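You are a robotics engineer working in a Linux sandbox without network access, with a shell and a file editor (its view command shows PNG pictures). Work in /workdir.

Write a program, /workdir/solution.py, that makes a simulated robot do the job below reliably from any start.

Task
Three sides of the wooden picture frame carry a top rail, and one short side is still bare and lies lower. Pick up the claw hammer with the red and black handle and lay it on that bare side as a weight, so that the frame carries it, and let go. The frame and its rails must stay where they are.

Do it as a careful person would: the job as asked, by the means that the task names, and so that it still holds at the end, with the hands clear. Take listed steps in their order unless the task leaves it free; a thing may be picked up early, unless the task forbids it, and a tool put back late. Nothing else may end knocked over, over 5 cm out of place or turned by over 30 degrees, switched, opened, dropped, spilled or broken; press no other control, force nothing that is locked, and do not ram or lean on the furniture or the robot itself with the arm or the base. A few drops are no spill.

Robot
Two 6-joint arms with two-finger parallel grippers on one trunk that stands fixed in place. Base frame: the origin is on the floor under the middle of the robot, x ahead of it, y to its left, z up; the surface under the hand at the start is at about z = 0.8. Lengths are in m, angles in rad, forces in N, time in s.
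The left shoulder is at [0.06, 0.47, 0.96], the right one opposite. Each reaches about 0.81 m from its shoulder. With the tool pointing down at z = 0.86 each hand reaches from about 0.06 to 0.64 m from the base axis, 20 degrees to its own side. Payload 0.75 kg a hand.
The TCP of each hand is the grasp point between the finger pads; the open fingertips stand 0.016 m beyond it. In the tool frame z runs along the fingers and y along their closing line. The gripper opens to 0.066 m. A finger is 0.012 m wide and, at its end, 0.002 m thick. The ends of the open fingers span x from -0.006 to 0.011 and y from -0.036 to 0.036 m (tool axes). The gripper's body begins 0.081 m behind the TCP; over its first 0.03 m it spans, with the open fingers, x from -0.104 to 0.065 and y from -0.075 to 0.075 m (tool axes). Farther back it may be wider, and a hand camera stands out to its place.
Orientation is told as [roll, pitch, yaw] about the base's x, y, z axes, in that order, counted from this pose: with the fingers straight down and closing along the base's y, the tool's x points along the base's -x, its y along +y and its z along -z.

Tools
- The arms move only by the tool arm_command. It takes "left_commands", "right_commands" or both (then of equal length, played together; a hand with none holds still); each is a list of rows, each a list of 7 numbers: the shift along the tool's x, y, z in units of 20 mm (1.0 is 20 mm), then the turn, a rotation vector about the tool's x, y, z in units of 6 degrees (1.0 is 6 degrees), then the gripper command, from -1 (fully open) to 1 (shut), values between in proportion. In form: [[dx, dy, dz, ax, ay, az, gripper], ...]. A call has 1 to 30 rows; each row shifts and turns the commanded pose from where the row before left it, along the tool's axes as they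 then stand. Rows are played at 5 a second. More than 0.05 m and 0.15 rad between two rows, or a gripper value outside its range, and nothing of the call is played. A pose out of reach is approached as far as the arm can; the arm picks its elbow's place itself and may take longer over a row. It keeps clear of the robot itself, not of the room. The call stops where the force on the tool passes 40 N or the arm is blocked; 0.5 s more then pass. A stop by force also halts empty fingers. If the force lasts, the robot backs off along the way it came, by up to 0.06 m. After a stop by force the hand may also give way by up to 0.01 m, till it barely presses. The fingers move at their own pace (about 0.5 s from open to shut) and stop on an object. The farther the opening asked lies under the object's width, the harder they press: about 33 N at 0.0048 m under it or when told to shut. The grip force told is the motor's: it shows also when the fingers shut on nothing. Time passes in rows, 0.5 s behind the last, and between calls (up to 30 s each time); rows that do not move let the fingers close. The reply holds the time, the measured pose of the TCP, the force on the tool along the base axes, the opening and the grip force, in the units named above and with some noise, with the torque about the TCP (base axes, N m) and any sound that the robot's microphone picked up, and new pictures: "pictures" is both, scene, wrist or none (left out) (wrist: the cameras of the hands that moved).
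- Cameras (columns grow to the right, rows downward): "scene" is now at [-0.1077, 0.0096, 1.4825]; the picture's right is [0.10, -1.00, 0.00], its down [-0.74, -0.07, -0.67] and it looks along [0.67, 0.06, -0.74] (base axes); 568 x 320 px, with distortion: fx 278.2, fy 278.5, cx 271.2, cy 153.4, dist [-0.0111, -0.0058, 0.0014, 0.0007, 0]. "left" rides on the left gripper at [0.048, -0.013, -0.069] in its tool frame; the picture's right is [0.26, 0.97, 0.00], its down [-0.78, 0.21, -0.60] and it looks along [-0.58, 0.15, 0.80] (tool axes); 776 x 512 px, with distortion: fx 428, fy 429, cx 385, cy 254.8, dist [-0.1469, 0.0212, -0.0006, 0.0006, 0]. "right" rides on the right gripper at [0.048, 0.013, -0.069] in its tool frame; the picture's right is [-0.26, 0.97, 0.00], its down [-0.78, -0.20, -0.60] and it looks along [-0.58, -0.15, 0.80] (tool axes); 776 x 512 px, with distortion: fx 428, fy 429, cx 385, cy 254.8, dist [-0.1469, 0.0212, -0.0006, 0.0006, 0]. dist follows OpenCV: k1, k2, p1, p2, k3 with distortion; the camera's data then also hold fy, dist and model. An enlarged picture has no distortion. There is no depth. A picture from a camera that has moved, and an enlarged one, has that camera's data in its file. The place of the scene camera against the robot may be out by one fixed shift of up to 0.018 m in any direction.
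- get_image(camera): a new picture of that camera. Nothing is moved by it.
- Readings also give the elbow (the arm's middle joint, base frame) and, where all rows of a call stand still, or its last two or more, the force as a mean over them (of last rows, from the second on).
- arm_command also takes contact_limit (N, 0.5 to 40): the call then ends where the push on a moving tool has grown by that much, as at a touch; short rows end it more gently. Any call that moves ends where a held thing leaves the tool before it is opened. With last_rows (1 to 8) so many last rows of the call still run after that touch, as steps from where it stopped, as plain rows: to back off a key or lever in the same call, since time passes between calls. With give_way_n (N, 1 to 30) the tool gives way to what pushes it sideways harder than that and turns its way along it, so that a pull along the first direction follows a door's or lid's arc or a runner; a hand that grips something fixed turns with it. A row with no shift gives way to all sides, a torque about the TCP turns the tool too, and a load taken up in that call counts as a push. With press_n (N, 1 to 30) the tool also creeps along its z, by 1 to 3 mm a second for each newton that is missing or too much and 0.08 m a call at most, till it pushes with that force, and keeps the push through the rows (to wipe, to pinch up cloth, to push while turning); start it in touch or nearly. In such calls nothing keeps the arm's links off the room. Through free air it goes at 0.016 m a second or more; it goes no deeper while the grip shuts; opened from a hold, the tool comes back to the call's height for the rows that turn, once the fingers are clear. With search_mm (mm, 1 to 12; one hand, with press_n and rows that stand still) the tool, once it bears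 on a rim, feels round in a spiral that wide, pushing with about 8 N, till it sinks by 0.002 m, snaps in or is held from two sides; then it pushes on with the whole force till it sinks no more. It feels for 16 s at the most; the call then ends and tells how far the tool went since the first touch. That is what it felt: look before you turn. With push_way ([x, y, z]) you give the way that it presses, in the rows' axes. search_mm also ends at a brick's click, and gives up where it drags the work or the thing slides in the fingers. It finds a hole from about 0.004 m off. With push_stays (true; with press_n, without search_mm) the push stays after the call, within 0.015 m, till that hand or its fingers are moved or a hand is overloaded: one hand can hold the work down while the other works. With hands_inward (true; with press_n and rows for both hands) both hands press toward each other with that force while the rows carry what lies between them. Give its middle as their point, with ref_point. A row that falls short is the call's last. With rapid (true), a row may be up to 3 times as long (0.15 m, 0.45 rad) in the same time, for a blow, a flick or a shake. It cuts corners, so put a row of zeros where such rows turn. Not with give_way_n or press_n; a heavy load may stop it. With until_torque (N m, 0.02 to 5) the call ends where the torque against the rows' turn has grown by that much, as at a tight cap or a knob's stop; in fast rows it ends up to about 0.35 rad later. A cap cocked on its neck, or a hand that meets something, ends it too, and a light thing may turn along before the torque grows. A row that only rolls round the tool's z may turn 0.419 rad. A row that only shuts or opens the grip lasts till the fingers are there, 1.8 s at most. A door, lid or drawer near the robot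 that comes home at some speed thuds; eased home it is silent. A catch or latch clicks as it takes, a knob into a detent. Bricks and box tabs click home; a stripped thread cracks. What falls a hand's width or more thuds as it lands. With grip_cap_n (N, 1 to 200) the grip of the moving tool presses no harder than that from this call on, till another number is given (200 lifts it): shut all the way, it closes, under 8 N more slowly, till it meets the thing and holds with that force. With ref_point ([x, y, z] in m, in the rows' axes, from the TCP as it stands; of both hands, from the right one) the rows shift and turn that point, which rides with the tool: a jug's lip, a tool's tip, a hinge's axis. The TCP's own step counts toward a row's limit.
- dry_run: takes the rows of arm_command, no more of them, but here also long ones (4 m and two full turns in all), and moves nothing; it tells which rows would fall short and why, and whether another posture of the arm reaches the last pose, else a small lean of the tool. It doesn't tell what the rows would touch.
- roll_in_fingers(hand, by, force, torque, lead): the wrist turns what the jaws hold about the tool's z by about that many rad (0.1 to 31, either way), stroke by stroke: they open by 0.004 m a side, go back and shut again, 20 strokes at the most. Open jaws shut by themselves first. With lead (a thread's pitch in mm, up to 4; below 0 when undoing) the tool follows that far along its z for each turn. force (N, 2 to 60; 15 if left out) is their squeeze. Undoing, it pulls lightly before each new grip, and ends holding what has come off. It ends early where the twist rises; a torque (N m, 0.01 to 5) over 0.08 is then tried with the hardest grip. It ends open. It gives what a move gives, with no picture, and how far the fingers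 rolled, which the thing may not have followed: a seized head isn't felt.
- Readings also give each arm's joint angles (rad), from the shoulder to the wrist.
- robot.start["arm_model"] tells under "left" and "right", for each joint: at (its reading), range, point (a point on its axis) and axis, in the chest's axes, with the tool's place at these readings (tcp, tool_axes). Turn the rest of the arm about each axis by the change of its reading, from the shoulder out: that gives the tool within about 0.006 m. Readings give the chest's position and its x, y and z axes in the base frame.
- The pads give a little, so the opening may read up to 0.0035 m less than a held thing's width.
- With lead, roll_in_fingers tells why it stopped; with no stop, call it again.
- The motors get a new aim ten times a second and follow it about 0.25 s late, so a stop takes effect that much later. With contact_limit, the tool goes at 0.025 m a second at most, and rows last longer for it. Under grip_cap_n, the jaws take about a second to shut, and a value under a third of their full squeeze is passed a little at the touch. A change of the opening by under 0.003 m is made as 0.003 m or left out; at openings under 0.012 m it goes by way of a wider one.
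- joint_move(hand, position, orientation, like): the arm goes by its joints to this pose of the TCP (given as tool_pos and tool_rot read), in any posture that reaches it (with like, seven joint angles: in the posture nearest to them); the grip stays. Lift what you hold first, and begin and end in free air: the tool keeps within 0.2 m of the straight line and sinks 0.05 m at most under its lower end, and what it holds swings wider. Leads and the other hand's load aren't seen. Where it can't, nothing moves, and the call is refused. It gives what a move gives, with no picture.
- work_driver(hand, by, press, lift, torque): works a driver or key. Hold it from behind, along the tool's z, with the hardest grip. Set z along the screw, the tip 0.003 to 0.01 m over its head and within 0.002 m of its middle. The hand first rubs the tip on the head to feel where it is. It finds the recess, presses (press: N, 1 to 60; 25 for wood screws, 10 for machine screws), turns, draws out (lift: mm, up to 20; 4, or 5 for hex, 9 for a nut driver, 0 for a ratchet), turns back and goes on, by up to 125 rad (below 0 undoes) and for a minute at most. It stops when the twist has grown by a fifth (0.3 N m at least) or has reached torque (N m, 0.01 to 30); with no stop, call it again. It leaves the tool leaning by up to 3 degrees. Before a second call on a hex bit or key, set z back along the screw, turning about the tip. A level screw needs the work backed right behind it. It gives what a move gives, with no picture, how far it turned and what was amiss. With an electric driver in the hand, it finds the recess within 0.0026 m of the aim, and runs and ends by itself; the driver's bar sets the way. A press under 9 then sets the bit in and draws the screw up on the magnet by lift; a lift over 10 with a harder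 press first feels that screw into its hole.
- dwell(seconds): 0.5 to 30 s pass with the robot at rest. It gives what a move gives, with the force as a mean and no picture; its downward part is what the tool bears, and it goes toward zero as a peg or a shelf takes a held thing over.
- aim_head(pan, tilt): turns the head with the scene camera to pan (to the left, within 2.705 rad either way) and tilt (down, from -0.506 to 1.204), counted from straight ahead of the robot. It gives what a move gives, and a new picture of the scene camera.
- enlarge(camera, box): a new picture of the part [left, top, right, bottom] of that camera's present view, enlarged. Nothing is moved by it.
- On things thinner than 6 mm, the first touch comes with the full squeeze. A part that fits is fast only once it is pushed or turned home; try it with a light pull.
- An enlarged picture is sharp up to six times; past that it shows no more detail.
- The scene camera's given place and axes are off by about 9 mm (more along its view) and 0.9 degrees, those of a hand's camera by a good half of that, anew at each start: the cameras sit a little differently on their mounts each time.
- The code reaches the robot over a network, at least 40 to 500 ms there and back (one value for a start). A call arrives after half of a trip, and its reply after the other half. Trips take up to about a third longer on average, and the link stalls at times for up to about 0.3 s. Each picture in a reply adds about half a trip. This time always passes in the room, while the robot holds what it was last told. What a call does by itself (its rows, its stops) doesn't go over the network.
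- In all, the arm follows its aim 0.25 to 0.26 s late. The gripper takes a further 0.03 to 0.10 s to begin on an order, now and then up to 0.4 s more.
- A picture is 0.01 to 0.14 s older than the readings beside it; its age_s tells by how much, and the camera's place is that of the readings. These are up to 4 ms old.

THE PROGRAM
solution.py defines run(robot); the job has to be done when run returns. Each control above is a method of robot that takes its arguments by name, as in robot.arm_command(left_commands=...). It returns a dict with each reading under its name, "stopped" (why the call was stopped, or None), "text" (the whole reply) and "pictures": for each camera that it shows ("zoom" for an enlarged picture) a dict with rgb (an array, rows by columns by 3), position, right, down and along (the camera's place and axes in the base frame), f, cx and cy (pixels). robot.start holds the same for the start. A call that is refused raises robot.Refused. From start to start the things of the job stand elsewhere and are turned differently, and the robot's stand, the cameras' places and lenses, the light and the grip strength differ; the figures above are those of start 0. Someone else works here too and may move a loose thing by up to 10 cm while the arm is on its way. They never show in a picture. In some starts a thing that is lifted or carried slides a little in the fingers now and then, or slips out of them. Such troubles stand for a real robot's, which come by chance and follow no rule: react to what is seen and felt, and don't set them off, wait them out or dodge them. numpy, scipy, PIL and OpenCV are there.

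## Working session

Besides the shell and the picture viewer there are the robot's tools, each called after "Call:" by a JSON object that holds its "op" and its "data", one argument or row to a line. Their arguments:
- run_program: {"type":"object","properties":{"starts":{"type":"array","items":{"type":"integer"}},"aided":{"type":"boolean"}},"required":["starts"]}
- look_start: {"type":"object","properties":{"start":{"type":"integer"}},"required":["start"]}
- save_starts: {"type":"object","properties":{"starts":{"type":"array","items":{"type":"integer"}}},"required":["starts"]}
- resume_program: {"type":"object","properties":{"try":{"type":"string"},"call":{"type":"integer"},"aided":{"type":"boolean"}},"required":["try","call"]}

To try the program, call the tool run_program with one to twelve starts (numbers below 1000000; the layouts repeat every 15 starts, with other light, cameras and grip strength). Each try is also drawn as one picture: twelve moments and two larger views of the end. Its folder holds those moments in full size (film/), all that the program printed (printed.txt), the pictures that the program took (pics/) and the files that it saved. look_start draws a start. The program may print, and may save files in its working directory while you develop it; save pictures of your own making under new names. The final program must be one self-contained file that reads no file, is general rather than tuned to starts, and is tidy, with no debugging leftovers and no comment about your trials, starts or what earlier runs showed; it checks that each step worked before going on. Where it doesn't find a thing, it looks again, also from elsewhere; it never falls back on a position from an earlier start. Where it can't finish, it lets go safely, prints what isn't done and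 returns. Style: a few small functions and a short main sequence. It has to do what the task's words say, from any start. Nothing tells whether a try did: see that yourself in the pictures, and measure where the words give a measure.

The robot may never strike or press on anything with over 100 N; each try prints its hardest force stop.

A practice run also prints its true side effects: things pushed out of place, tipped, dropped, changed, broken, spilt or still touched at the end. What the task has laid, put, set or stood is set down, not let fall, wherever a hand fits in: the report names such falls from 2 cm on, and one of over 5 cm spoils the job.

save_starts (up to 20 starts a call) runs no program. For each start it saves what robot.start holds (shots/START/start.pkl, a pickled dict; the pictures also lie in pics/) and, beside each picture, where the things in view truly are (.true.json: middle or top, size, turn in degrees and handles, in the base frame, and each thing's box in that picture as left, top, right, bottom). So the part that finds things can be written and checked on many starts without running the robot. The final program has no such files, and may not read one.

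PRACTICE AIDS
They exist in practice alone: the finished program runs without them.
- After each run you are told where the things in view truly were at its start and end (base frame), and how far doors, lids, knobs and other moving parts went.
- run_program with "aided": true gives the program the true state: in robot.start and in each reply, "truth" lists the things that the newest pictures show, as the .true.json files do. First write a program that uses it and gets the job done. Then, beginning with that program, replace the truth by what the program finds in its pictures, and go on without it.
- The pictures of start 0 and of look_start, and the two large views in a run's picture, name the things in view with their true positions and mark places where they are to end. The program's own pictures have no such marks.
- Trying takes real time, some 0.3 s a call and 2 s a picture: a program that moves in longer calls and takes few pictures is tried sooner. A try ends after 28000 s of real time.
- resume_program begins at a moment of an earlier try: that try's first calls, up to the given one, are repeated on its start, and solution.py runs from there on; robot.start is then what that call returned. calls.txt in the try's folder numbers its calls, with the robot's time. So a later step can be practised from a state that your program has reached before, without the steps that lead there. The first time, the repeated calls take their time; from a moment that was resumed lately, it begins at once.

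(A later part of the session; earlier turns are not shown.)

View /workdir/start0/pics/000_scene.png

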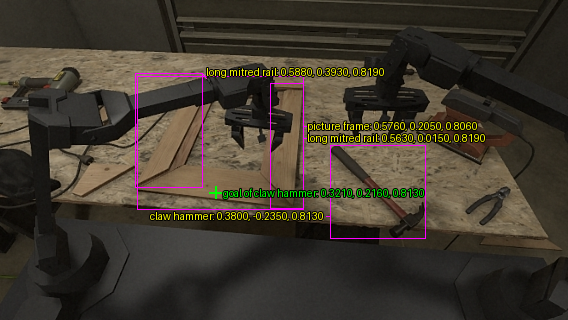

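```bash
cd /workdir && cat exp2.py && ls runs runs/003_start5 && cat runs/003_start5/printed.txt | head -80 && python3 -c "
import pickle
s=pickle.load(open('shots/0/start.pkl','rb'))
print(s.keys()); print(s['arm_model']); print(s['text'])
"; cat shots/0/pics/*scene*.true.json | head -120
```

```text
def grasp_R(psi, lean):
    a=np.array([np.cos(psi),np.sin(psi),0]); up=np.array([0,0,1.0])
    z=-up*np.cos(lean)-a*np.sin(lean); x=a*np.cos(lean)-up*np.sin(lean)
    return np.stack([x,np.cross(z,x),z],1)
def run(robot):
    s = robot.start
    log={}
    cmd={h:pose(s,h) for h in ('left','right')}
    def tr(s,name='claw hammer'):
        for t in s.get('truth',[]):
            if t['name']==name: return t
    def go(h,p,R,g=-1,step=0.03,ang=0.12,hold=0,**k):
        nonlocal s
        p=np.array(p,float)
        rows=rows_to(*cmd[h],p,R,g,step,ang)+[[0,0,0,0,0,0,g]]*hold
        while rows:
            s = robot.arm_command(**{h+'_commands':rows[:30]},**k); rows=rows[30:]
        cmd[h]=(p,R)
        pm,Rm=pose(s,h)
        t=tr(s)
        print('aim',p.round(4),'err mm',((pm-p)*1000).round(1),'rot deg',np.degrees(Rot.from_matrix(Rm@R.T).as_rotvec()).round(1),'F',s[h+'_contact_force'],'T',s[h+'_torque'],'w',s[h+'_width'],s[h+'_grip_force'],s['stopped'],'t',s['time'], (t['centre'],t['yaw'],t['tilt'],t['foot_top_z']) if t else None)
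        if s['stopped']: cmd[h]=(pm,Rm)
        return s
    go('left',[0.30,0.55,1.08],R0)
    go('right',[0.30,-0.5,1.10],R0)
    s=robot.aim_head(pan=0.0,tilt=0.9); log['scene']=s
    H=tr(s); B=tr(s,'frame front side')
    log['zooms']=[]
    for x0 in (110,220,330):
        for y0 in (70,140):
            log['zooms'].append(robot.enlarge(camera='scene',box=[x0,y0,x0+142,y0+80])['pictures']['zoom'])
    psi=np.radians(H['yaw']); a=np.array([np.cos(psi),np.sin(psi),0]); n=np.array([-a[1],a[0],0])
    G=np.array(H['centre'])+a*0.095-n*0.004
    lean=np.radians(LEAN)
    R=grasp_R(psi,lean)
    up=np.array([0,0,1.0])
    go('right',[G[0],G[1],1.05],R0)
    log['look0']=go('right',G+up*0.20,grasp_R(psi,-0.4),hold=2,pictures='both')
    log['look1']=go('right',G+up*0.10,grasp_R(psi,0),hold=2,pictures='both')
    log['look2']=go('right',G+up*0.05,R,hold=2,pictures='both')
    go('right',G+up*0.05,R,hold=2)
    for dz in (0.02,0.012,0.008,0.004,0.0,-0.004,-0.008,0.0):
        go('right',G+up*dz,R,hold=2)
    log['pre']=go('right',G+up*0.0,R,hold=1,pictures='both')
    log['shut']=go('right',G+up*0.0,R,g=1,hold=4,pictures='both')
    for dz in (0.01,0.02,0.04,0.07):
        log['lift%g'%dz]=go('right',G+up*dz,R,g=1,step=0.01,hold=2,pictures='both')
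    psi2=np.radians(B['yaw']+9); a2=np.array([np.cos(psi2),np.sin(psi2),0])
    P=np.array(B['top'])+up*0.014+a2*(0.095-0.025)
    R2=grasp_R(psi2,lean)
    log['mid']=go('right',(G+P)/2+up*0.07,R2,g=1,step=0.015,ang=0.06,hold=2,pictures='both')
    log['over']=go('right',P+up*0.07,R2,g=1,step=0.015,ang=0.06,hold=2,pictures='both')
    print(s['right_joint angles'])
    for dz in (0.05,0.03,0.02,0.015,0.01,0.005,0.0,-0.005):
        log['down%g'%dz]=go('right',P+up*dz,R2,g=1,step=0.005,hold=2,pictures='both')
    log['open']=go('right',P-up*0.005,R2,g=-0.5,hold=4,pictures='both')
    log['end']=go('right',P+up*0.1,R2,g=-0.5,step=0.01,hold=2,pictures='both')
    save('log',log)
LEAN=28
runs:
002_start0
003_start5
004_start1
004_start2
004_start3
005_start0
005_start1
005_start10
005_start11
005_start12
005_start13
005_start2
005_start3
005_start4
005_start6
005_start7
005_start9

runs/003_start5:
calls.txt
film
film.png
log.pkl
pics
printed.txt
solution.py
aim [0.3  0.55 1.08] err mm [-2.5  0.8 -3.5] rot deg [-1.3 -0.3 -0. ] F [-8.5, -3.8, -9.1] T [0.2, -0.33, 0.07] w 0.0659 0.1 None t 4.2 ([0.332, -0.246, 0.813], -93.0, 1, [0.798, 0.828])
aim [ 0.3 -0.5  1.1] err mm [ 5.6  0.2 -2.5] rot deg [0.4 0.2 0.1] F [13.7, -0.8, 7.4] T [-0.08, -0.26, -0.03] w 0.0659 0.0 None t 6.7 ([0.332, -0.246, 0.813], -93.0, 1, [0.798, 0.828])
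aim [ 0.323  -0.3407  1.05  ] err mm [-3.3 -3.3  2.4] rot deg [0.1 0.  0.1] F [-11.5, -6.6, -6.5] T [-0.07, 0.34, 0.02] w 0.0659 0.1 None t 10.9 ([0.332, -0.246, 0.813], -93.0, 1, [0.798, 0.828])
aim [ 0.323  -0.3407  1.013 ] err mm [1.2 0.6 4.4] rot deg [ 0.7 -0.7 -0.2] F [1.8, 3.1, 6.4] T [-0.2, 0.21, -0.14] w 0.0659 0.0 None t 14.6 ([0.332, -0.246, 0.813], -93.0, 1, [0.798, 0.828])
aim [ 0.323  -0.3407  0.913 ] err mm [-0.5  1.7 -1.3] rot deg [-0.4  0.3 -0.1] F [12.4, 7.3, 0.3] T [-0.23, 0.27, 0.0] w 0.0659 0.0 None t 16.5 ([0.332, -0.246, 0.813], -93.0, 1, [0.798, 0.828])
aim [ 0.323  -0.3407  0.863 ] err mm [2.8 2.4 5.2] rot deg [ 0.4 -1.   0.5] F [2.2, 0.6, 7.8] T [0.03, 0.31, 0.19] w 0.0659 0.0 None t 18.7 ([0.332, -0.246, 0.813], -93.0, 1, [0.798, 0.828])
aim [ 0.323  -0.3407  0.863 ] err mm [2.5 2.3 4.8] rot deg [ 0.4 -1.   0.4] F [2.2, 1.1, 6.9] T [0.06, 0.26, 0.2] w 0.0659 0.1 None t 20.1 ([0.332, -0.246, 0.813], -93.0, 1, [0.798, 0.828])
aim [ 0.323  -0.3407  0.833 ] err mm [4.4 1.9 6.3] rot deg [ 0.4 -1.1  0.3] F [2.3, 0.9, 7.5] T [0.08, 0.31, 0.22] w 0.0659 0.1 None t 21.5 ([0.332, -0.246, 0.813], -93.0, 1, [0.798, 0.828])
aim [ 0.323  -0.3407  0.825 ] err mm [5.5 2.3 6.5] rot deg [ 0.5 -1.1  0.1] F [3.4, -1.6, 7.3] T [0.12, 0.26, 0.18] w 0.0659 0.1 None t 22.7 ([0.332, -0.246, 0.813], -93.0, 1, [0.798, 0.828])
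aim [ 0.323  -0.3407  0.821 ] err mm [4.2 2.7 5.7] rot deg [ 0.5 -1.   0.3] F [1.8, -0.8, 7.7] T [0.14, 0.26, 0.2] w 0.0659 0.2 None t 23.9 ([0.332, -0.246, 0.813], -93.0, 1, [0.798, 0.828])
aim [ 0.323  -0.3407  0.817 ] err mm [3.8 2.5 5.7] rot deg [ 0.5 -1.1  0.2] F [3.6, 0.5, 6.7] T [0.13, 0.26, 0.22] w 0.0659 0.2 None t 25.2 ([0.332, -0.246, 0.813], -93.0, 1, [0.798, 0.828])
aim [ 0.323  -0.3407  0.813 ] err mm [3.9 2.3 9.5] rot deg [ 0.8 -1.2  0.3] F [0.7, -5.4, 21.1] T [-0.04, 0.93, 0.5] w 0.0659 0.1 None t 26.4 ([0.332, -0.246, 0.813], -93.0, 1, [0.798, 0.828])
aim [ 0.323  -0.3407  0.809 ] err mm [ 4.1  2.1 13.5] rot deg [ 1.  -1.4  0.1] F [-6.9, -11.6, 35.4] T [-0.27, 1.46, 0.65] w 0.0659 0.1 None t 27.7 ([0.332, -0.246, 0.813], -93.0, 1, [0.798, 0.828])
aim [ 0.323  -0.3407  0.805 ] err mm [ 4.   1.7 17.4] rot deg [ 1.1 -1.  -0.6] F [-3.8, -0.9, -0.7] T [-0.15, -0.03, -0.13] w 0.0655 0.0 stopped in row 2 (right hand): the force on the tool passed its limit at 48 N (the readings are from after the stop); the commanded pose is now the measured one t 28.7 ([0.332, -0.246, 0.813], -93.0, 1, [0.798, 0.828])
aim [ 0.323  -0.3407  0.813 ] err mm [4.3 1.8 9.4] rot deg [ 0.9 -1.1 -0.3] F [-6.7, -5.9, 22.3] T [0.12, 1.05, 0.28] w 0.0659 0.0 None t 29.9 ([0.332, -0.246, 0.813], -93.0, 1, [0.798, 0.828])
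aim [ 0.323  -0.3407  0.813 ] err mm [4.3 1.8 9.4] rot deg [ 0.9 -1.1 -0.3] F [-6.3, -5.5, 21.8] T [0.01, 0.9, 0.19] w 0.0659 0.0 None t 30.9 ([0.332, -0.246, 0.813], -93.0, 1, [0.798, 0.828])
aim [ 0.323  -0.3407  0.813 ] err mm [-3.5  2.7  8.9] rot deg [ 0.8 -0.1  1.1] F [-5.5, 0.3, 2.4] T [0.02, 0.03, 0.07] w 0.057 0.2 stopped in row 1 (right hand): the force on the tool passed its limit at 68 N (the readings are from after the stop); the commanded pose is now the measured one t 31.9 ([0.315, -0.245, 0.813], -92.0, 1, [0.798, 0.828])
aim [ 0.323  -0.3407  0.823 ] err mm [-3.1  1.8 -1.2] rot deg [ 0.5  0.7 -0.3] F [-7.6, 2.0, 1.0] T [0.06, -0.2, -0.19] w 0.0237 25.0 None t 33.3 ([0.322, -0.246, 0.813], -91.0, 1, [0.798, 0.828])
aim [ 0.323  -0.3407  0.833 ] err mm [ -6.3  -2.4 -10.7] rot deg [-0.4  1.9 -0.2] F [2.8, 2.5, -17.9] T [-0.09, -0.28, -0.21] w 0.0237 24.8 None t 34.9 ([0.318, -0.25, 0.813], -90.0, 1, [0.798, 0.829])
aim [ 0.323  -0.3407  0.853 ] err mm [ -7.6  -2.8 -12.3] rot deg [-0.5  2.2 -0.2] F [-0.2, -0.4, -19.4] T [-0.1, -0.32, -0.19] w 0.0237 24.9 None t 36.6 ([0.317, -0.251, 0.831], -90.0, 1, [0.815, 0.847])
aim [ 0.323  -0.3407  0.883 ] err mm [ -6.2  -2.4 -13.3] rot deg [-0.5  2.2 -0.3] F [1.5, 0.6, -18.7] T [-0.04, -0.29, -0.2] w 0.0237 24.8 None t 38.6 ([0.319, -0.25, 0.86], -90.0, 1, [0.844, 0.877])
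aim [ 0.3263 -0.0971  0.89  ] err mm [ 1.3 -7.9 -7.7] rot deg [-1.1  0.6 -0.3] F [-11.6, -13.1, -5.9] T [0.19, -0.24, -0.17] w 0.0237 25.1 None t 43.2 ([0.315, -0.01, 0.874], -81.0, 1, [0.859, 0.889])
aim [0.3295 0.1465 0.897 ] err mm [  5.   -6.1 -18.7] rot deg [-2.1  0.6 -0.4] F [-9.3, -17.8, -3.7] T [0.3, -0.11, -0.05] w 0.0237 24.6 None t 47.9 ([0.323, 0.237, 0.87], -82.0, 1, [0.853, 0.887])
[1.07, 1.168, 0.0, 0.286, 0.274, 1.325, -0.63]
aim [0.3295 0.1465 0.877 ] err mm [  3.2 -10.2 -43.8] rot deg [-4.   1.5 -0.6] F [18.8, 32.6, -7.2] T [-0.42, 0.02, 0.03] w 0.0237 25.0 None t 50.0 ([0.321, 0.232, 0.826], -81.0, 1, [0.811, 0.841])
aim [0.3295 0.1465 0.857 ] err mm [  4.6  -7.  -24.1] rot deg [-2.2  1.  -0.7] F [14.6, 26.2, -0.9] T [-0.41, 0.18, 0.1] w 0.0237 25.0 None t 52.2 ([0.321, 0.235, 0.826], -81.0, 1, [0.811, 0.841])
aim [0.3295 0.1465 0.847 ] err mm [  5.2  -6.  -14.6] rot deg [-1.4  0.8 -0.7] F [14.6, 27.1, 4.1] T [-0.44, 0.14, 0.07] w 0.0237 25.0 None t 54.0 ([0.322, 0.236, 0.826], -81.0, 1, [0.811, 0.841])
aim [0.3295 0.1465 0.842 ] err mm [ 5.6 -5.2 -9.9] rot deg [-1.   0.5 -0.7] F [13.4, 24.0, 5.3] T [-0.45, 0.19, 0.11] w 0.0237 24.8 None t 55.5 ([0.322, 0.237, 0.826], -81.0, 1, [0.811, 0.841])
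aim [0.3295 0.1465 0.837 ] err mm [ 5.7 -4.7 -5.2] rot deg [-0.7  0.4 -0.7] F [14.3, 23.0, 7.2] T [-0.43, 0.18, 0.13] w 0.0237 25.3 None t 57.1 ([0.322, 0.238, 0.826], -81.0, 1, [0.811, 0.841])
aim [0.3295 0.1465 0.832 ] err mm [ 6.3 -3.7  0. ] rot deg [-0.3  0.3 -0.9] F [13.7, 22.0, 10.7] T [-0.51, 0.35, 0.19] w 0.0237 25.3 None t 58.8 ([0.323, 0.239, 0.826], -81.0, 1, [0.811, 0.841])
aim [0.3295 0.1465 0.827 ] err mm [ 6.9 -2.9  4.8] rot deg [ 0.   0.3 -1. ] F [2.3, 2.5, 11.3] T [-0.49, 0.47, 0.25] w 0.0237 25.1 None t 60.3 ([0.323, 0.24, 0.826], -81.0, 1, [0.811, 0.841])
aim [0.3295 0.1465 0.822 ] err mm [ 7.1 -1.5  9.8] rot deg [ 0.5  0.2 -0.9] F [5.4, 6.7, 14.2] T [-0.55, 0.47, 0.25] w 0.0237 25.1 None t 61.9 ([0.324, 0.241, 0.826], -81.0, 1, [0.811, 0.841])
aim [0.3295 0.1465 0.822 ] err mm [13.8 -1.9 10.9] rot deg [ 1.2 -0.5 -1.4] F [11.8, 14.2, 11.9] T [-0.39, 0.31, 0.13] w 0.0492 0.1 None t 63.8 ([0.324, 0.241, 0.826], -81.0, 1, [0.811, 0.841])
aim [0.3295 0.1465 0.927 ] err mm [  6.3  -5.6 -24.5] rot deg [-0.7  0.  -0.5] F [-5.4, -12.1, 0.9] T [0.3, -0.09, -0.02] w 0.0496 0.1 None t 66.6 ([0.324, 0.241, 0.826], -81.0, 1, [0.811, 0.841])
dict_keys(['stopped', 'text', 'time', 'left_tool_pos', 'left_tool_rot', 'left_contact_force', 'left_torque', 'left_width', 'left_grip_force', 'left_joint angles', 'left_elbow', 'right_tool_pos', 'right_tool_rot', 'right_contact_force', 'right_torque', 'right_width', 'right_grip_force', 'right_joint angles', 'right_elbow', 'chest position', 'chest axes', 'head pan, tilt', 'pictures', 'arm_model'])
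{'left': {'at': [0.93462, 0.43703, 0.0, 1.23133, 0.00052, 1.48789, 0.93201], 'range': [[-3.05433, 3.05433], [-1.81514, 1.22173], [0.0, 0.0], [0.03491, 3.10669], [-3.05433, 3.05433], [-1.8326, 2.19911], [-3.05433, 3.05433]], 'point': [[0.06, 0.47, -0.048], [0.06, 0.47, 0.0], [0.06, 0.47, 0.0], [0.1675, 0.3245, 0.2466], [0.2857, 0.1644, 0.2271], [0.3449, 0.0843, 0.2174], [0.3439, 0.0855, 0.1126]], 'axis': [[0.0, 0.0, -1.0], [0.8044, 0.5941, 0.0], [0.0, 0.0, 0.0], [0.8044, 0.5941, 0.0], [-0.5913, 0.8006, 0.0974], [0.8044, 0.5942, -0.0005], [0.0091, -0.0114, 0.9999]], 'slides': [False, False, False, False, False, False, False], 'tcp': [0.3431, 0.0866, 0.0177], 'tool_axes': [[-1.0, 0.0017, 0.0083], [0.0018, 0.9999, 0.0114], [-0.0083, 0.0114, -0.9999]]}, 'right': {'at': [0.88052, 0.1487, 0.0, 1.3652, -0.0014, 1.64043, 0.87877], 'range': [[-3.05433, 3.05433], [-1.81514, 1.22173], [0.0, 0.0], [0.03491, 3.10669], [-3.05433, 3.05433], [-1.8326, 2.19911], [-3.05433, 3.05433]], 'point': [[0.06, -0.47, -0.0481], [0.06, -0.47, 0.0], [0.06, -0.47, 0.0], [0.1258, -0.3903, 0.2879], [0.2529, -0.2364, 0.2993], [0.3165, -0.1594, 0.3049], [0.3158, -0.1605, 0.2002]], 'axis': [[0.0, 0.0, 1.0], [-0.7711, 0.6368, 0.0], [0.0, 0.0, 0.0], [-0.7711, 0.6368, 0.0], [0.6357, 0.7698, 0.0569], [-0.771, 0.6368, -0.0014], [-0.007, -0.0106, -0.9999]], 'slides': [False, False, False, False, False, False, False], 'tcp': [0.3152, -0.1615, 0.1052], 'tool_axes': [[-1.0, -0.0009, 0.0062], [-0.0009, 0.9999, -0.0106], [-0.0062, -0.0106, -0.9999]]}}
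time: 0.0
left_tool_pos: [0.3432, 0.0865, 0.9778]
left_tool_rot: [0.012, 0.009, -0.002]
left_contact_force: [-0.2, -0.9, -0.1]
left_torque: [-0.01, -0.04, 0.01]
left_width: 0.066
left_grip_force: 0.0
left_joint angles: [0.935, 0.436, 0.0, 1.232, 0.0, 1.487, 0.932]
left_elbow: [0.168, 0.3243, 1.207]
right_tool_pos: [0.3152, -0.1615, 1.0654]
right_tool_rot: [-0.011, 0.007, 0.0]
right_contact_force: [0.1, 0.5, -0.2]
right_torque: [0.01, -0.02, 0.0]
right_width: 0.066
right_grip_force: 0.0
right_joint angles: [0.88, 0.148, 0.0, 1.365, -0.002, 1.641, 0.878]
right_elbow: [0.126, -0.3901, 1.2479]
chest position: [-0.0001, -0.0002, 0.9598]
chest axes: [[1.0, -0.0002, 0.0], [0.0002, 1.0, 0.0], [0.0, 0.0, 1.0]]
head pan, tilt: [0.096, 0.833]
{"time_s": 0.0, "things": [{"name": "claw hammer", "centre": [0.38, -0.235, 0.813], "size": [0.326, 0.132, 0.028], "yaw": -144.0, "tilt": 0, "foot_top_z": [0.798, 0.828], "box": [330, 145, 425, 238]}, {"name": "frame front side", "top": [0.321, 0.216, 0.813], "size": [0.452, 0.08], "yaw": -92.0}, {"name": "long mitred rail", "centre": [0.563, 0.015, 0.819], "size": [0.582, 0.072, 0.013], "yaw": -2.0, "tilt": 0, "foot_top_z": [0.813, 0.826], "box": [270, 83, 303, 208]}, {"name": "picture frame", "centre": [0.576, 0.205, 0.806], "size": [0.476, 0.6, 0.013], "yaw": -90.0, "tilt": 0, "foot_top_z": [0.8, 0.813], "box": [137, 76, 303, 209]}, {"name": "long mitred rail", "centre": [0.588, 0.393, 0.819], "size": [0.582, 0.072, 0.013], "yaw": 177.0, "tilt": 0, "foot_top_z": [0.813, 0.826], "box": [135, 73, 202, 187]}]}
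```

```bash
cd /workdir && python3 -c "
import json,glob,pickle
for i in range(15):
    f=glob.glob(f'shots/{i}/pics/*scene*.true.json')[0]
    T={t['name']:t for t in json.load(open(f))['things']}
    s=pickle.load(open(f'shots/{i}/start.pkl','rb'))
    h=T.get('claw hammer'); b=T.get('frame front side')
    print(i, h and (h['centre'],h['yaw']), b and (b['top'],b['yaw']), s['left_tool_pos'], s['right_tool_pos'], s['chest position'], [k for k in T if k not in ('claw hammer','frame front side','long mitred rail','picture frame')])
"; python3 - <<'E'
import pickle,cv2,numpy as np
ims=[pickle.load(open(f'/workdir/runs/005_start{i}/log.pkl','rb'))['scene']['rgb'][:,:,::-1] for i in (0,1,3,6,7,10,11,12)]
ims=[np.clip(i*1.3,0,255).astype(np.uint8) for i in ims]
cv2.imwrite('/workdir/tmp/a.png',np.vstack([np.hstack(ims[k:k+2]) for k in range(0,8,2)]))
E
```

```text
0 ([0.38, -0.235, 0.813], -144.0) ([0.321, 0.216, 0.813], -92.0) [0.3432, 0.0865, 0.9778] [0.3152, -0.1615, 1.0654] [-0.0001, -0.0002, 0.9598] []
1 ([0.3, -0.217, 0.813], -89.0) ([0.271, 0.266, 0.813], -92.0) [0.3461, 0.0738, 0.9768] [0.3115, -0.1691, 1.0973] [0.0, 0.0002, 0.9598] ['sheet sander switch']
2 ([0.309, -0.309, 0.813], -88.0) ([0.321, 0.166, 0.813], -92.0) [0.2893, 0.0228, 1.0531] [0.4007, -0.442, 1.0769] [0.0, -0.0002, 0.96] ['sheet sander switch', 'sheet sander', 'pliers', 'front paper clamp', 'rear paper clamp']
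3 ([0.461, -0.092, 0.813], -5.0) ([0.271, 0.266, 0.813], -92.0) [0.362, 0.2095, 1.0612] [0.3423, -0.0905, 1.0442] [0.0001, 0.0001, 0.9598] []
4 ([0.356, -0.229, 0.813], -109.0) ([0.271, 0.216, 0.813], -92.0) [0.3512, 0.0455, 0.9774] [0.3003, -0.1883, 1.1007] [0.0001, -0.0001, 0.9599] []
5 ([0.332, -0.246, 0.813], -93.0) ([0.321, 0.216, 0.813], -92.0) [0.3524, 0.0323, 0.9764] [0.3445, -0.2369, 1.0918] [-0.0001, -0.0, 0.9601] ['sheet sander switch', 'pliers']
6 ([0.472, -0.163, 0.813], -46.0) ([0.271, 0.266, 0.813], -92.0) [0.3935, 0.1413, 0.9771] [0.3365, -0.1102, 0.9783] [0.0001, 0.0001, 0.96] ['front paper clamp', 'short mitred rail', 'pliers']
7 ([0.477, -0.231, 0.813], -82.0) ([0.271, 0.216, 0.813], -92.0) [0.285, 0.0537, 1.0555] [0.4335, -0.3273, 1.0454] [-0.0, -0.0002, 0.96] ['sheet sander switch', 'front paper clamp', 'sheet sander', 'rear paper clamp', 'pliers', 'pencil']
8 ([0.458, -0.217, 0.813], -81.0) ([0.271, 0.216, 0.813], -92.0) [0.28, 0.0758, 1.0507] [0.3344, -0.2513, 1.067] [0.0, -0.0, 0.9601] ['sheet sander switch', 'front paper clamp', 'pliers', 'sheet sander', 'rear paper clamp']
9 ([0.363, -0.282, 0.813], -123.0) ([0.321, 0.166, 0.813], -92.0) [0.2892, 0.0244, 1.0485] [0.3861, -0.4007, 1.0307] [0.0003, -0.0001, 0.9602] ['pliers', 'sheet sander', 'front paper clamp', 'rear paper clamp']
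10 ([0.475, -0.124, 0.813], -3.0) ([0.271, 0.216, 0.813], -92.0) [0.3035, 0.1822, 1.0851] [0.3266, -0.1375, 1.0476] [0.0, -0.0, 0.96] []
11 ([0.513, -0.171, 0.813], 6.0) ([0.271, 0.216, 0.813], -92.0) [0.329, 0.1305, 1.0268] [0.3327, -0.7121, 1.0625] [-0.0001, 0.0, 0.9601] ['sheet sander switch', 'rear paper clamp', 'pliers', 'sheet sander', 'front paper clamp']
12 ([0.448, -0.161, 0.813], 4.0) ([0.271, 0.216, 0.813], -92.0) [0.3755, 0.184, 1.0054] [0.3216, -0.1481, 1.0336] [0.0001, -0.0001, 0.9599] ['short mitred rail']
13 ([0.479, -0.292, 0.813], -91.0) ([0.271, 0.166, 0.813], -92.0) [0.3484, 0.063, 0.9773] [0.3542, -0.3428, 1.0198] [-0.0001, 0.0, 0.96] ['sheet sander switch', 'front paper clamp', 'sheet sander', 'pliers', 'rear paper clamp', 'pencil']
14 ([0.494, -0.167, 0.813], -2.0) ([0.271, 0.216, 0.813], -92.0) [0.3727, 0.1901, 1.0284] [0.3787, -0.1768, 0.9783] [-0.0, 0.0001, 0.9598] ['front paper clamp', 'pencil', 'sheet sander', 'pliers', 'short mitred rail']
```

View /workdir/tmp/a.png

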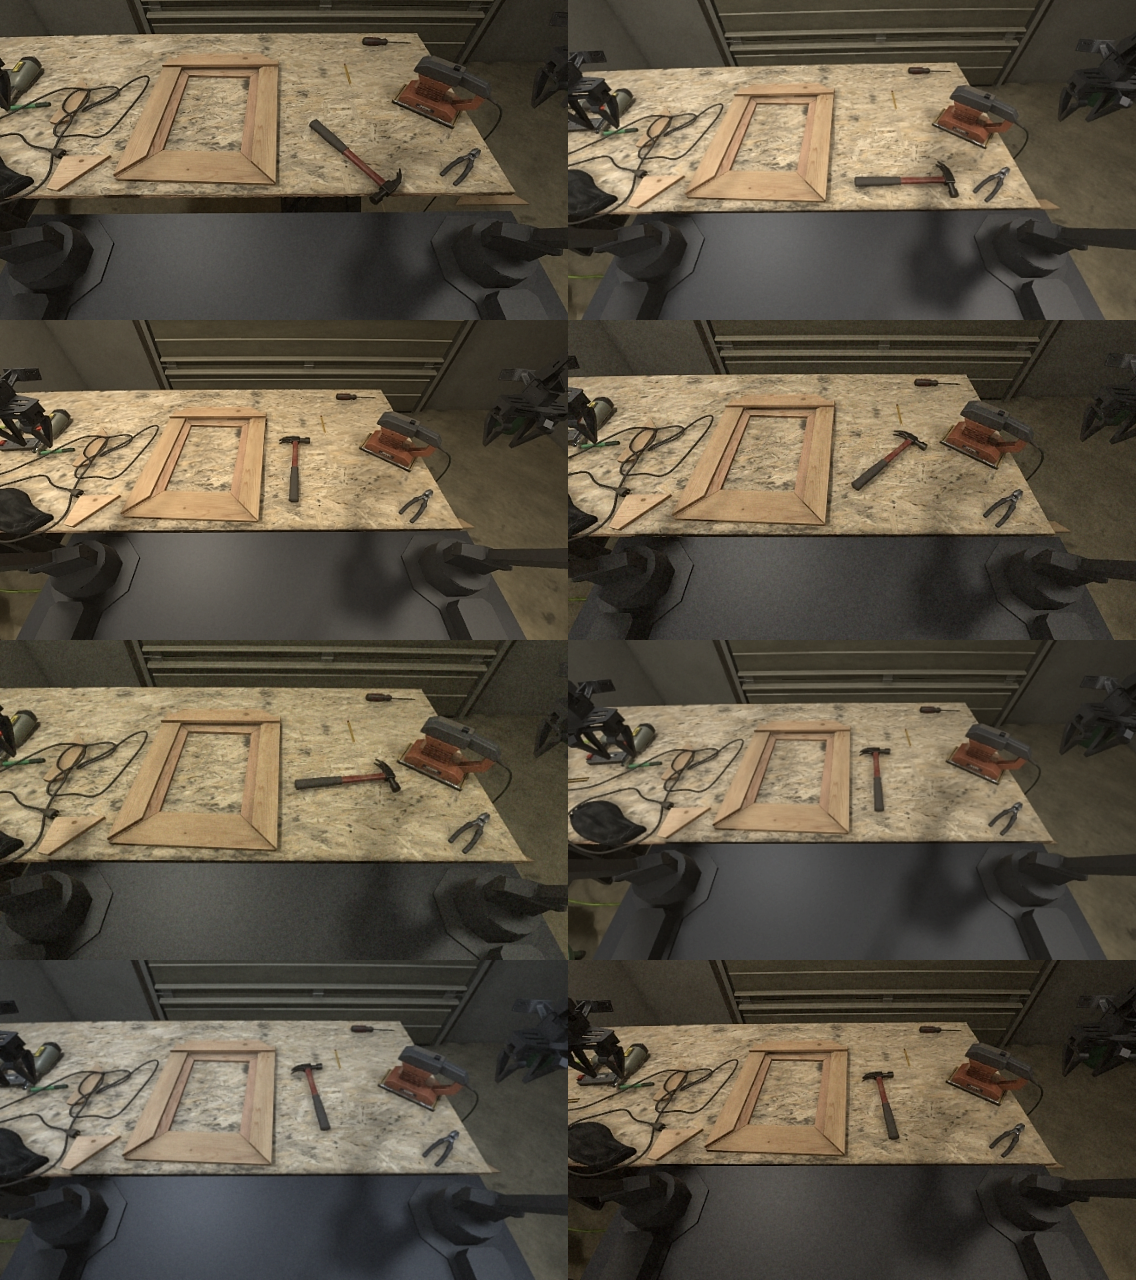

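```bash
cd /workdir && python3 - <<'E'
import pickle,numpy as np
np.set_printoptions(precision=0,suppress=True,linewidth=200)
for s in (1,2):
    L=pickle.load(open(f'runs/004_start{s}/log.pkl','rb'))
    prev=None
    for h,tag,t,q,qc,F,T in L:
        i=[0,1,3,4,5,6]
        print(h[0],str(tag).ljust(7),'%5.1f'%t,'lag',((qc-q)*1000)[i],'moved',((q-prev)*1000)[i] if prev is not None and tag!='arrive' else '',np.array(F))
        prev=q
    print()
E
```

```text
l arrive    5.9 lag [12. -6.  1. -2.  2. 15.] moved  [10. -8.  3.]
l 0.06      7.7 lag [  6.  23. -17.  -4.  13.   8.] moved [ 66.  31. -42.  62.  49.  67.] [-8.  8. -6.]
l 0.03      9.1 lag [  3.  21. -14.  -0.   8.   7.] moved [ 33.  32. -33.  26.  35.  31.] [-8.  9. -5.]
l -0.015   10.4 lag [  2.   6.  -2. -10.   5.   6.] moved [-14.   0.   3.  -5. -12. -14.] [ 5. -6.  5.]
l -0.015   11.6 lag [-1. -9.  2. -7.  1.  1.] moved [-12.   0.  11. -18. -11. -10.] [11. -8.  4.]
l -0.015   12.8 lag [ -2. -12.   5. -10.  -2.  -1.] moved [-14. -12.  12. -12. -12. -13.] [10. -8.  3.]
l -0.015   14.0 lag [-3. -9.  3. -6. -2.  1.] moved [-14. -18.  17. -19. -15. -17.] [10. -8.  3.]
l -0.015   15.2 lag [ -1. -12.   4. -10.  -1.   2.] moved [-17. -12.  14. -11. -16. -16.] [10. -9.  3.]
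l -0.015   16.4 lag [ 0. -8. -0. -8.  3. -1.] moved [-16. -19.  19. -17. -19. -12.] [10. -8.  3.]
l -0.06    18.0 lag [ -1. -12.   7. -10.   1.   5.] moved [-59. -56.  53. -58. -58. -66.] [10. -7.  3.]
l dwell    26.9 lag [  3. -10.   4.  -8.   1.   5.] moved [-4. -2.  3. -2.  0.  0.] [ 6. -3. -2.]
l dwell    35.6 lag [ 3. -7.  4. -8.  3.  5.] moved [ 0. -3.  0.  0. -2.  0.] [ 4. -3. -2.]
l 0.02     36.9 lag [ 4. 12. -9. -2.  7. 10.] moved [19.  1. -7. 14. 16. 15.] [-6.  6. -8.]
l 0.02     38.1 lag [  4.  16. -10.  -5.   4.   5.] moved [ 20.  16. -19.  23.  23.  25.] [-8.  6. -6.]
l 0.02     39.3 lag [  9.  15. -11.  -6.   7.  15.] moved [ 15.  21. -19.  21.  17.  10.] [-8.  8. -6.]
l 0.02     40.7 lag [ 9. 19. -8. -9.  4.  8.] moved [ 20.  16. -23.  23.  23.  27.] [-8.  6. -5.]
l dwell    49.5 lag [ 8. 17. -3. -9.  2.  8.] moved [ 1.  2. -5.  0.  2.  0.] [-3.  3. -1.]
l dwell    58.3 lag [ 8. 17. -3. -9.  2.  8.] moved [0. 0. 0. 0. 0. 0.] [-2.  2. -0.]
l arrive   61.3 lag [  4.  17. -18.  -1.   9.   6.] moved  [-13.  19.  -7.]
l 0.06     63.4 lag [3. 9. 1. 2. 1. 1.] moved [ 61.  68. -79.  57.  68.  65.] [-12.  20.  -8.]
l 0.03     65.0 lag [ 2.  7.  1.  7. -2.  2.] moved [ 31.  32. -30.  25.  33.  29.] [-2.  4. -0.]
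l -0.015   66.5 lag [-4. -8. -4.  1. -2. -1.] moved [ -9.   0.  20.  -9. -15. -12.] [  9. -17.   6.]
l -0.015   67.9 lag [ -4. -21.  -6.  -2.   3.   1.] moved [-15.  -2.  17. -12. -20. -17.] [ 11. -20.   2.]
l -0.015   69.3 lag [ -3. -25.   5.   2.  -7.  -3.] moved [-16. -11.   4. -19.  -5. -11.] [ 14. -25.   6.]
l -0.015   70.7 lag [ -2. -28.   6.  -2.   0.   1.] moved [-16. -12.  14. -11. -22. -19.] [ 11. -20.   3.]
l -0.015   72.1 lag [ -3. -31.  11.  -1.  -6.   2.] moved [-14. -12.  10. -16.  -9. -16.] [ 11. -16.   1.]
l -0.015   73.5 lag [ -4. -32.  15.   1.  -7.  -3.] moved [-14. -14.  11. -17. -14. -10.] [ 16. -24.   5.]
l -0.06    75.5 lag [ -2. -20.  -1.  -3.  -1.  -0.] moved [-62. -72.  76. -56. -66. -63.] [ 12. -16.   4.]
l dwell    84.3 lag [  0. -17.  -3.  -3.   1.  -0.] moved [-2. -3.  2.  0. -2.  0.] [  7. -10.   1.]
l dwell    93.2 lag [  0. -13.  -5.  -3.   3.  -0.] moved [ 0. -4.  2.  0. -2.  0.] [ 7. -8. -0.]
l 0.02     94.6 lag [  3.   7. -16.   1.   5.   3.] moved [17.  0. -9. 16. 18. 17.] [-8. 12. -7.]
l 0.02     96.0 lag [  2.  18. -13.   2.   5.   9.] moved [ 21.   9. -23.  19.  20.  14.] [-12.  19.  -8.]
l 0.02     97.4 lag [ 1. 10. -4.  4.  0.  4.] moved [ 21.  28. -29.  18.  25.  25.] [-12.  20.  -8.]
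l 0.02     98.8 lag [ 0.  6.  2.  5. -4.  2.] moved [ 21.  24. -26.  19.  24.  22.] [-9. 15. -6.]
l dwell   107.6 lag [ 0.  4.  6.  5. -4.  2.] moved [ 0.  2. -4.  0.  0.  0.] [-4.  9. -2.]
l dwell   116.4 lag [-2.  2.  8.  5. -4.  2.] moved [ 2.  2. -2.  0.  0.  0.] [-4.  6.  0.]
r arrive  125.0 lag [ 5.  9. -6. -1.  3.  3.] moved  [-14. -16.  -7.]
r 0.06    127.1 lag [ 2.  4.  2.  3. -5. -1.] moved [ 63.  65. -68.  56.  68.  64.] [-16. -19.  -8.]
r 0.03    128.7 lag [ 2.  5.  1.  2. -1.  1.] moved [ 30.  29. -29.  31.  26.  28.] [-16. -21.  -8.]
r -0.015  130.1 lag [ -4. -10.  11.  -3.  -9.  -2.] moved [ -9.   0.   5. -10.  -7. -12.] [ 8. 12.  6.]
r -0.015  131.5 lag [ -5. -25.   7.  -4.  -3.  -0.] moved [-14.   0.  19. -14. -21. -17.] [15. 20.  7.]
r -0.015  132.9 lag [ -1. -37.  15.  -3. -10.  -2.] moved [-19.  -3.   7. -16.  -8. -13.] [18. 21.  5.]
r -0.015  134.3 lag [ -3. -38.  21.  -4. -18.  -3.] moved [-13. -14.   9. -14.  -7. -14.] [14. 17.  3.]
r -0.015  135.7 lag [ -4. -44.  28.  -1. -22.  -3.] moved [-14.  -9.   8. -18. -11. -15.] [15. 18.  4.]
r -0.015  137.2 lag [ -2. -38.  22.  -2. -16.   1.] moved [-17. -21.  21. -14. -21. -19.] [18. 20.  6.]
r -0.06   139.2 lag [ -1. -30.   7.  -7.  -6.  -1.] moved [-61. -68.  75. -55. -70. -58.] [18. 17.  5.]
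r dwell   148.0 lag [  1. -25.   3.  -5.  -3.  -1.] moved [-2. -5.  4. -2. -3.  0.] [10. 12.  2.]
r dwell   156.8 lag [  1. -21.   1.  -5.  -3.  -1.] moved [ 0. -4.  2.  0.  0.  0.] [6. 7. 0.]
r 0.02    158.2 lag [ 3. -1.  1.  1. -2.  3.] moved [ 18.   0. -20.  14.  19.  16.] [-13. -14.  -8.]
r 0.02    159.6 lag [ 1.  6. -4. -2.  0.  4.] moved [ 22.  13. -15.  23.  18.  19.] [-17. -16.  -8.]
r 0.02    161.0 lag [ 1.  7. -5.  1.  1.  3.] moved [ 20.  19. -19.  17.  19.  21.] [-15. -19.  -8.]
r 0.02    162.4 lag [  1.  15. -14.   4.   7.   1.] moved [ 20.  12. -11.  17.  14.  22.] [-12. -14.  -5.]
r dwell   171.2 lag [ -1.  11. -11.   2.   6.   1.] moved [ 2.  4. -3.  2.  1.  0.] [-6. -7. -2.]
r dwell   180.1 lag [ -1.  10. -11.   2.   6.   1.] moved [0. 1. 0. 0. 0. 0.] [-4. -5.  0.]

l arrive    4.7 lag [  7. -15.   5.  -8.   0.  11.] moved  [12. -9.  4.]
l 0.06      6.4 lag [  9.  14. -10.  -7.   2.  15.] moved [ 58.  31. -45.  59.  58.  56.] [-9.  9. -6.]
l 0.03      7.8 lag [  6.  21. -12.  -3.   6.   5.] moved [ 33.  23. -28.  26.  26.  40.] [-9.  9. -6.]
l -0.015    9.0 lag [  3.   6.   3. -10.  -4.   9.] moved [-12.   0.   0.  -8.  -5. -19.] [ 5. -5.  5.]
l -0.015   10.2 lag [ 2. -9.  1. -7. -1.  7.] moved [-14.   0.  17. -18. -18. -13.] [ 10. -12.   4.]
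l -0.015   11.3 lag [  3. -13.   5. -10.  -4.   6.] moved [-16. -11.  11. -12. -12. -14.] [ 11. -10.   3.]
l -0.015   12.5 lag [  2. -16.   6. -11.  -3.   1.] moved [-14. -12.  14. -14. -16. -10.] [ 11. -10.   3.]
l -0.015   13.7 lag [  4. -14.   4. -10.  -1.   9.] moved [-17. -17.  17. -16. -17. -23.] [ 12. -10.   3.]
l -0.015   14.9 lag [  5. -11.   1. -13.  -2.   6.] moved [-16. -18.  18. -12. -14. -12.] [10. -7.  2.]
l -0.06    16.5 lag [ 10.  -8.   2. -17.  -1.  16.] moved [-65. -63.  59. -56. -61. -70.] [12. -8.  3.]
l dwell    25.2 lag [ 11.  -7.  -3. -17.  -1.  16.] moved [-1. -1.  5.  0.  0.  0.] [ 5. -4. -1.]
l dwell    34.0 lag [ 13.  -3.  -3. -15.   1.  17.] moved [-2. -4.  0. -2. -2. -1.] [ 5. -3. -1.]
l 0.02     35.2 lag [ 12.  17. -16.  -8.   9.  13.] moved [21.  0. -7. 13. 12. 24.] [-8.  7. -7.]
l 0.02     36.4 lag [ 13.  21. -15.  -9.   8.  19.] moved [ 19.  16. -21.  21.  21.  14.] [-9.  7. -6.]
l 0.02     37.6 lag [ 10.  18. -16.  -6.  10.  13.] moved [ 23.  23. -19.  17.  18.  26.] [-9.  8. -6.]
l 0.02     39.0 lag [  8.  21. -15.  -3.   8.  14.] moved [ 22.  17. -21.  17.  22.  19.] [-10.   8.  -7.]
l dwell    47.7 lag [ 6. 17. -8. -7.  6.  8.] moved [ 2.  4. -7.  4.  2.  6.] [-6.  5. -3.]
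l dwell    56.5 lag [ 6. 16. -6. -9.  4.  8.] moved [ 0.  1. -2.  2.  2.  0.] [-4.  3.  0.]
l arrive   59.5 lag [  4.  19. -18.  -4.   5.   7.] moved  [-8. 14. -3.]
l 0.06     61.5 lag [  7.  21. -20.  -0.  13.   7.] moved [ 57.  58. -58.  56.  52.  60.] [-14.  24.  -8.]
l 0.03     63.1 lag [  4.  16. -12.   5.   5.   4.] moved [ 33.  35. -38.  25.  38.  33.] [-13.  23.  -8.]
l -0.015   64.5 lag [-1.  1.  5. -3.  0.  0.] moved [-10.   0.  -2.  -7. -10. -11.] [  5. -11.   7.]
l -0.015   65.8 lag [  0. -14.  13.  -5.  -8.   2.] moved [-16.   0.   7. -13.  -7. -17.] [  9. -16.   6.]
l -0.015   67.2 lag [ -1. -27.   7.  -5.  -4.  -4.] moved [-14.  -2.  21. -15. -19.  -9.] [ 13. -21.   5.]
l -0.015   68.6 lag [ -2. -33.  10.  -4.  -8.  -5.] moved [-14.  -9.  12. -16. -11. -14.] [ 13. -21.   3.]
l -0.015   70.0 lag [ -2. -31.   7.  -3.  -4.  -3.] moved [-15. -17.  18. -16. -19. -17.] [ 12. -17.   2.]
l -0.015   71.3 lag [ -3. -27.   3.  -1.  -2.  -2.] moved [-14. -19.  19. -17. -17. -16.] [ 15. -23.   5.]
l -0.06    73.3 lag [ -2. -27.   7.  -7.  -8.   1.] moved [-61. -60.  56. -54. -54. -63.] [ 14. -19.   4.]
l dwell    82.1 lag [  0. -22.   4.  -7.  -6.   1.] moved [-2. -5.  3.  0. -2.  0.] [  8. -14.   0.]
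l dwell    90.9 lag [  0. -19.   4.  -7.  -6.   1.] moved [ 0. -3.  0.  0.  0.  0.] [  7. -10.   1.]
l 0.02     92.2 lag [  3.   1. -11.  -1.   4.   2.] moved [17.  0. -5. 14. 10. 19.] [-9. 13. -8.]
l 0.02     93.6 lag [ 5. 14. -8. -0.  3.  3.] moved [ 18.   7. -23.  19.  21.  19.] [-14.  20.  -8.]
l 0.02     95.0 lag [ 3. 13. -5.  1.  0.  9.] moved [ 22.  21. -23.  19.  23.  14.] [-14.  22.  -8.]
l 0.02     96.5 lag [  0.  16. -11.   2.   8.   4.] moved [ 23.  17. -14.  19.  12.  25.] [-13.  20.  -9.]
l dwell   105.2 lag [ 0. 13. -6. -2.  6.  4.] moved [ 0.  3. -5.  4.  2.  0.] [-8. 11. -3.]
l dwell   114.0 lag [ 0. 11. -5. -2.  6.  4.] moved [ 0.  2. -1.  0.  0.  0.] [-6. 10. -3.]
r arrive  122.6 lag [ -1.   4. -10.   6.   3.  -2.] moved  [-15. -17.  -8.]
r 0.06    124.6 lag [-0.  1. -5. 17.  2. -3.] moved [ 59.  63. -65.  49.  61.  61.] [-14. -18.  -6.]
r 0.03    126.2 lag [-0. -8.  8. 14. -8.  4.] moved [ 30.  39. -43.  33.  40.  23.] [-13. -18.  -7.]
r -0.015  127.5 lag [ -5. -23.  18.   8. -13.  -7.] moved [-10.   0.   5.  -9. -10.  -4.] [ 7. 11.  7.]
r -0.015  128.9 lag [ -6. -38.  19.   9. -12.  -8.] moved [-14.   0.  14. -16. -16. -14.] [14. 18.  5.]
r -0.015  130.3 lag [ -5. -49.  20.   8. -11.  -6.] moved [-16.  -4.  14. -14. -16. -17.] [17. 20.  3.]
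r -0.015  131.7 lag [ -6. -52.  23.   8. -16.  -7.] moved [-14. -12.  12. -15. -10. -14.] [19. 22.  4.]
r -0.015  133.0 lag [ -7. -46.  14.  11.  -8.  -6.] moved [-14. -21.  24. -18. -23. -16.] [18. 20.  4.]
r -0.015  134.4 lag [ -5. -42.   8.  11.  -6.  -6.] moved [-17. -19.  21. -15. -17. -15.] [15. 17.  3.]
r -0.06   136.5 lag [ -7. -41.   7.   9.   1.  -8.] moved [-58. -61.  61. -58. -67. -58.] [18. 18.  5.]
r dwell   145.2 lag [ -5. -34.  -2.   9.   4.  -8.] moved [-2. -7.  9.  0. -3.  0.] [13. 13.  3.]
r dwell   154.0 lag [ -5. -30.  -4.   9.   4.  -8.] moved [ 0. -4.  2.  0.  0.  0.] [7. 8. 0.]
r 0.02    155.4 lag [-1. -8.  2. 17. -2. -2.] moved [ 16.  -2. -26.  12.  26.  14.] [-14. -14.  -8.]
r 0.02    156.8 lag [-2. -4.  0. 11.  0.  1.] moved [ 21.  16. -18.  26.  18.  17.] [-15. -17.  -8.]
r 0.02    158.2 lag [-1. -2. -1. 11.  1.  1.] moved [ 19.  18. -19.  20.  19.  20.] [-13. -14.  -6.]
r 0.02    159.6 lag [-2.  1. -7. 16.  2.  2.] moved [ 21.  17. -14.  15.  19.  19.] [-15. -18.  -7.]
r dwell   168.3 lag [-2. -3. -2. 16.  2.  1.] moved [ 0.  4. -5.  0.  0.  1.] [-9. -9. -3.]
r dwell   177.1 lag [-4. -4.  2. 16.  0.  1.] moved [ 2.  1. -4.  0.  2.  0.] [-6. -5. -1.]
```

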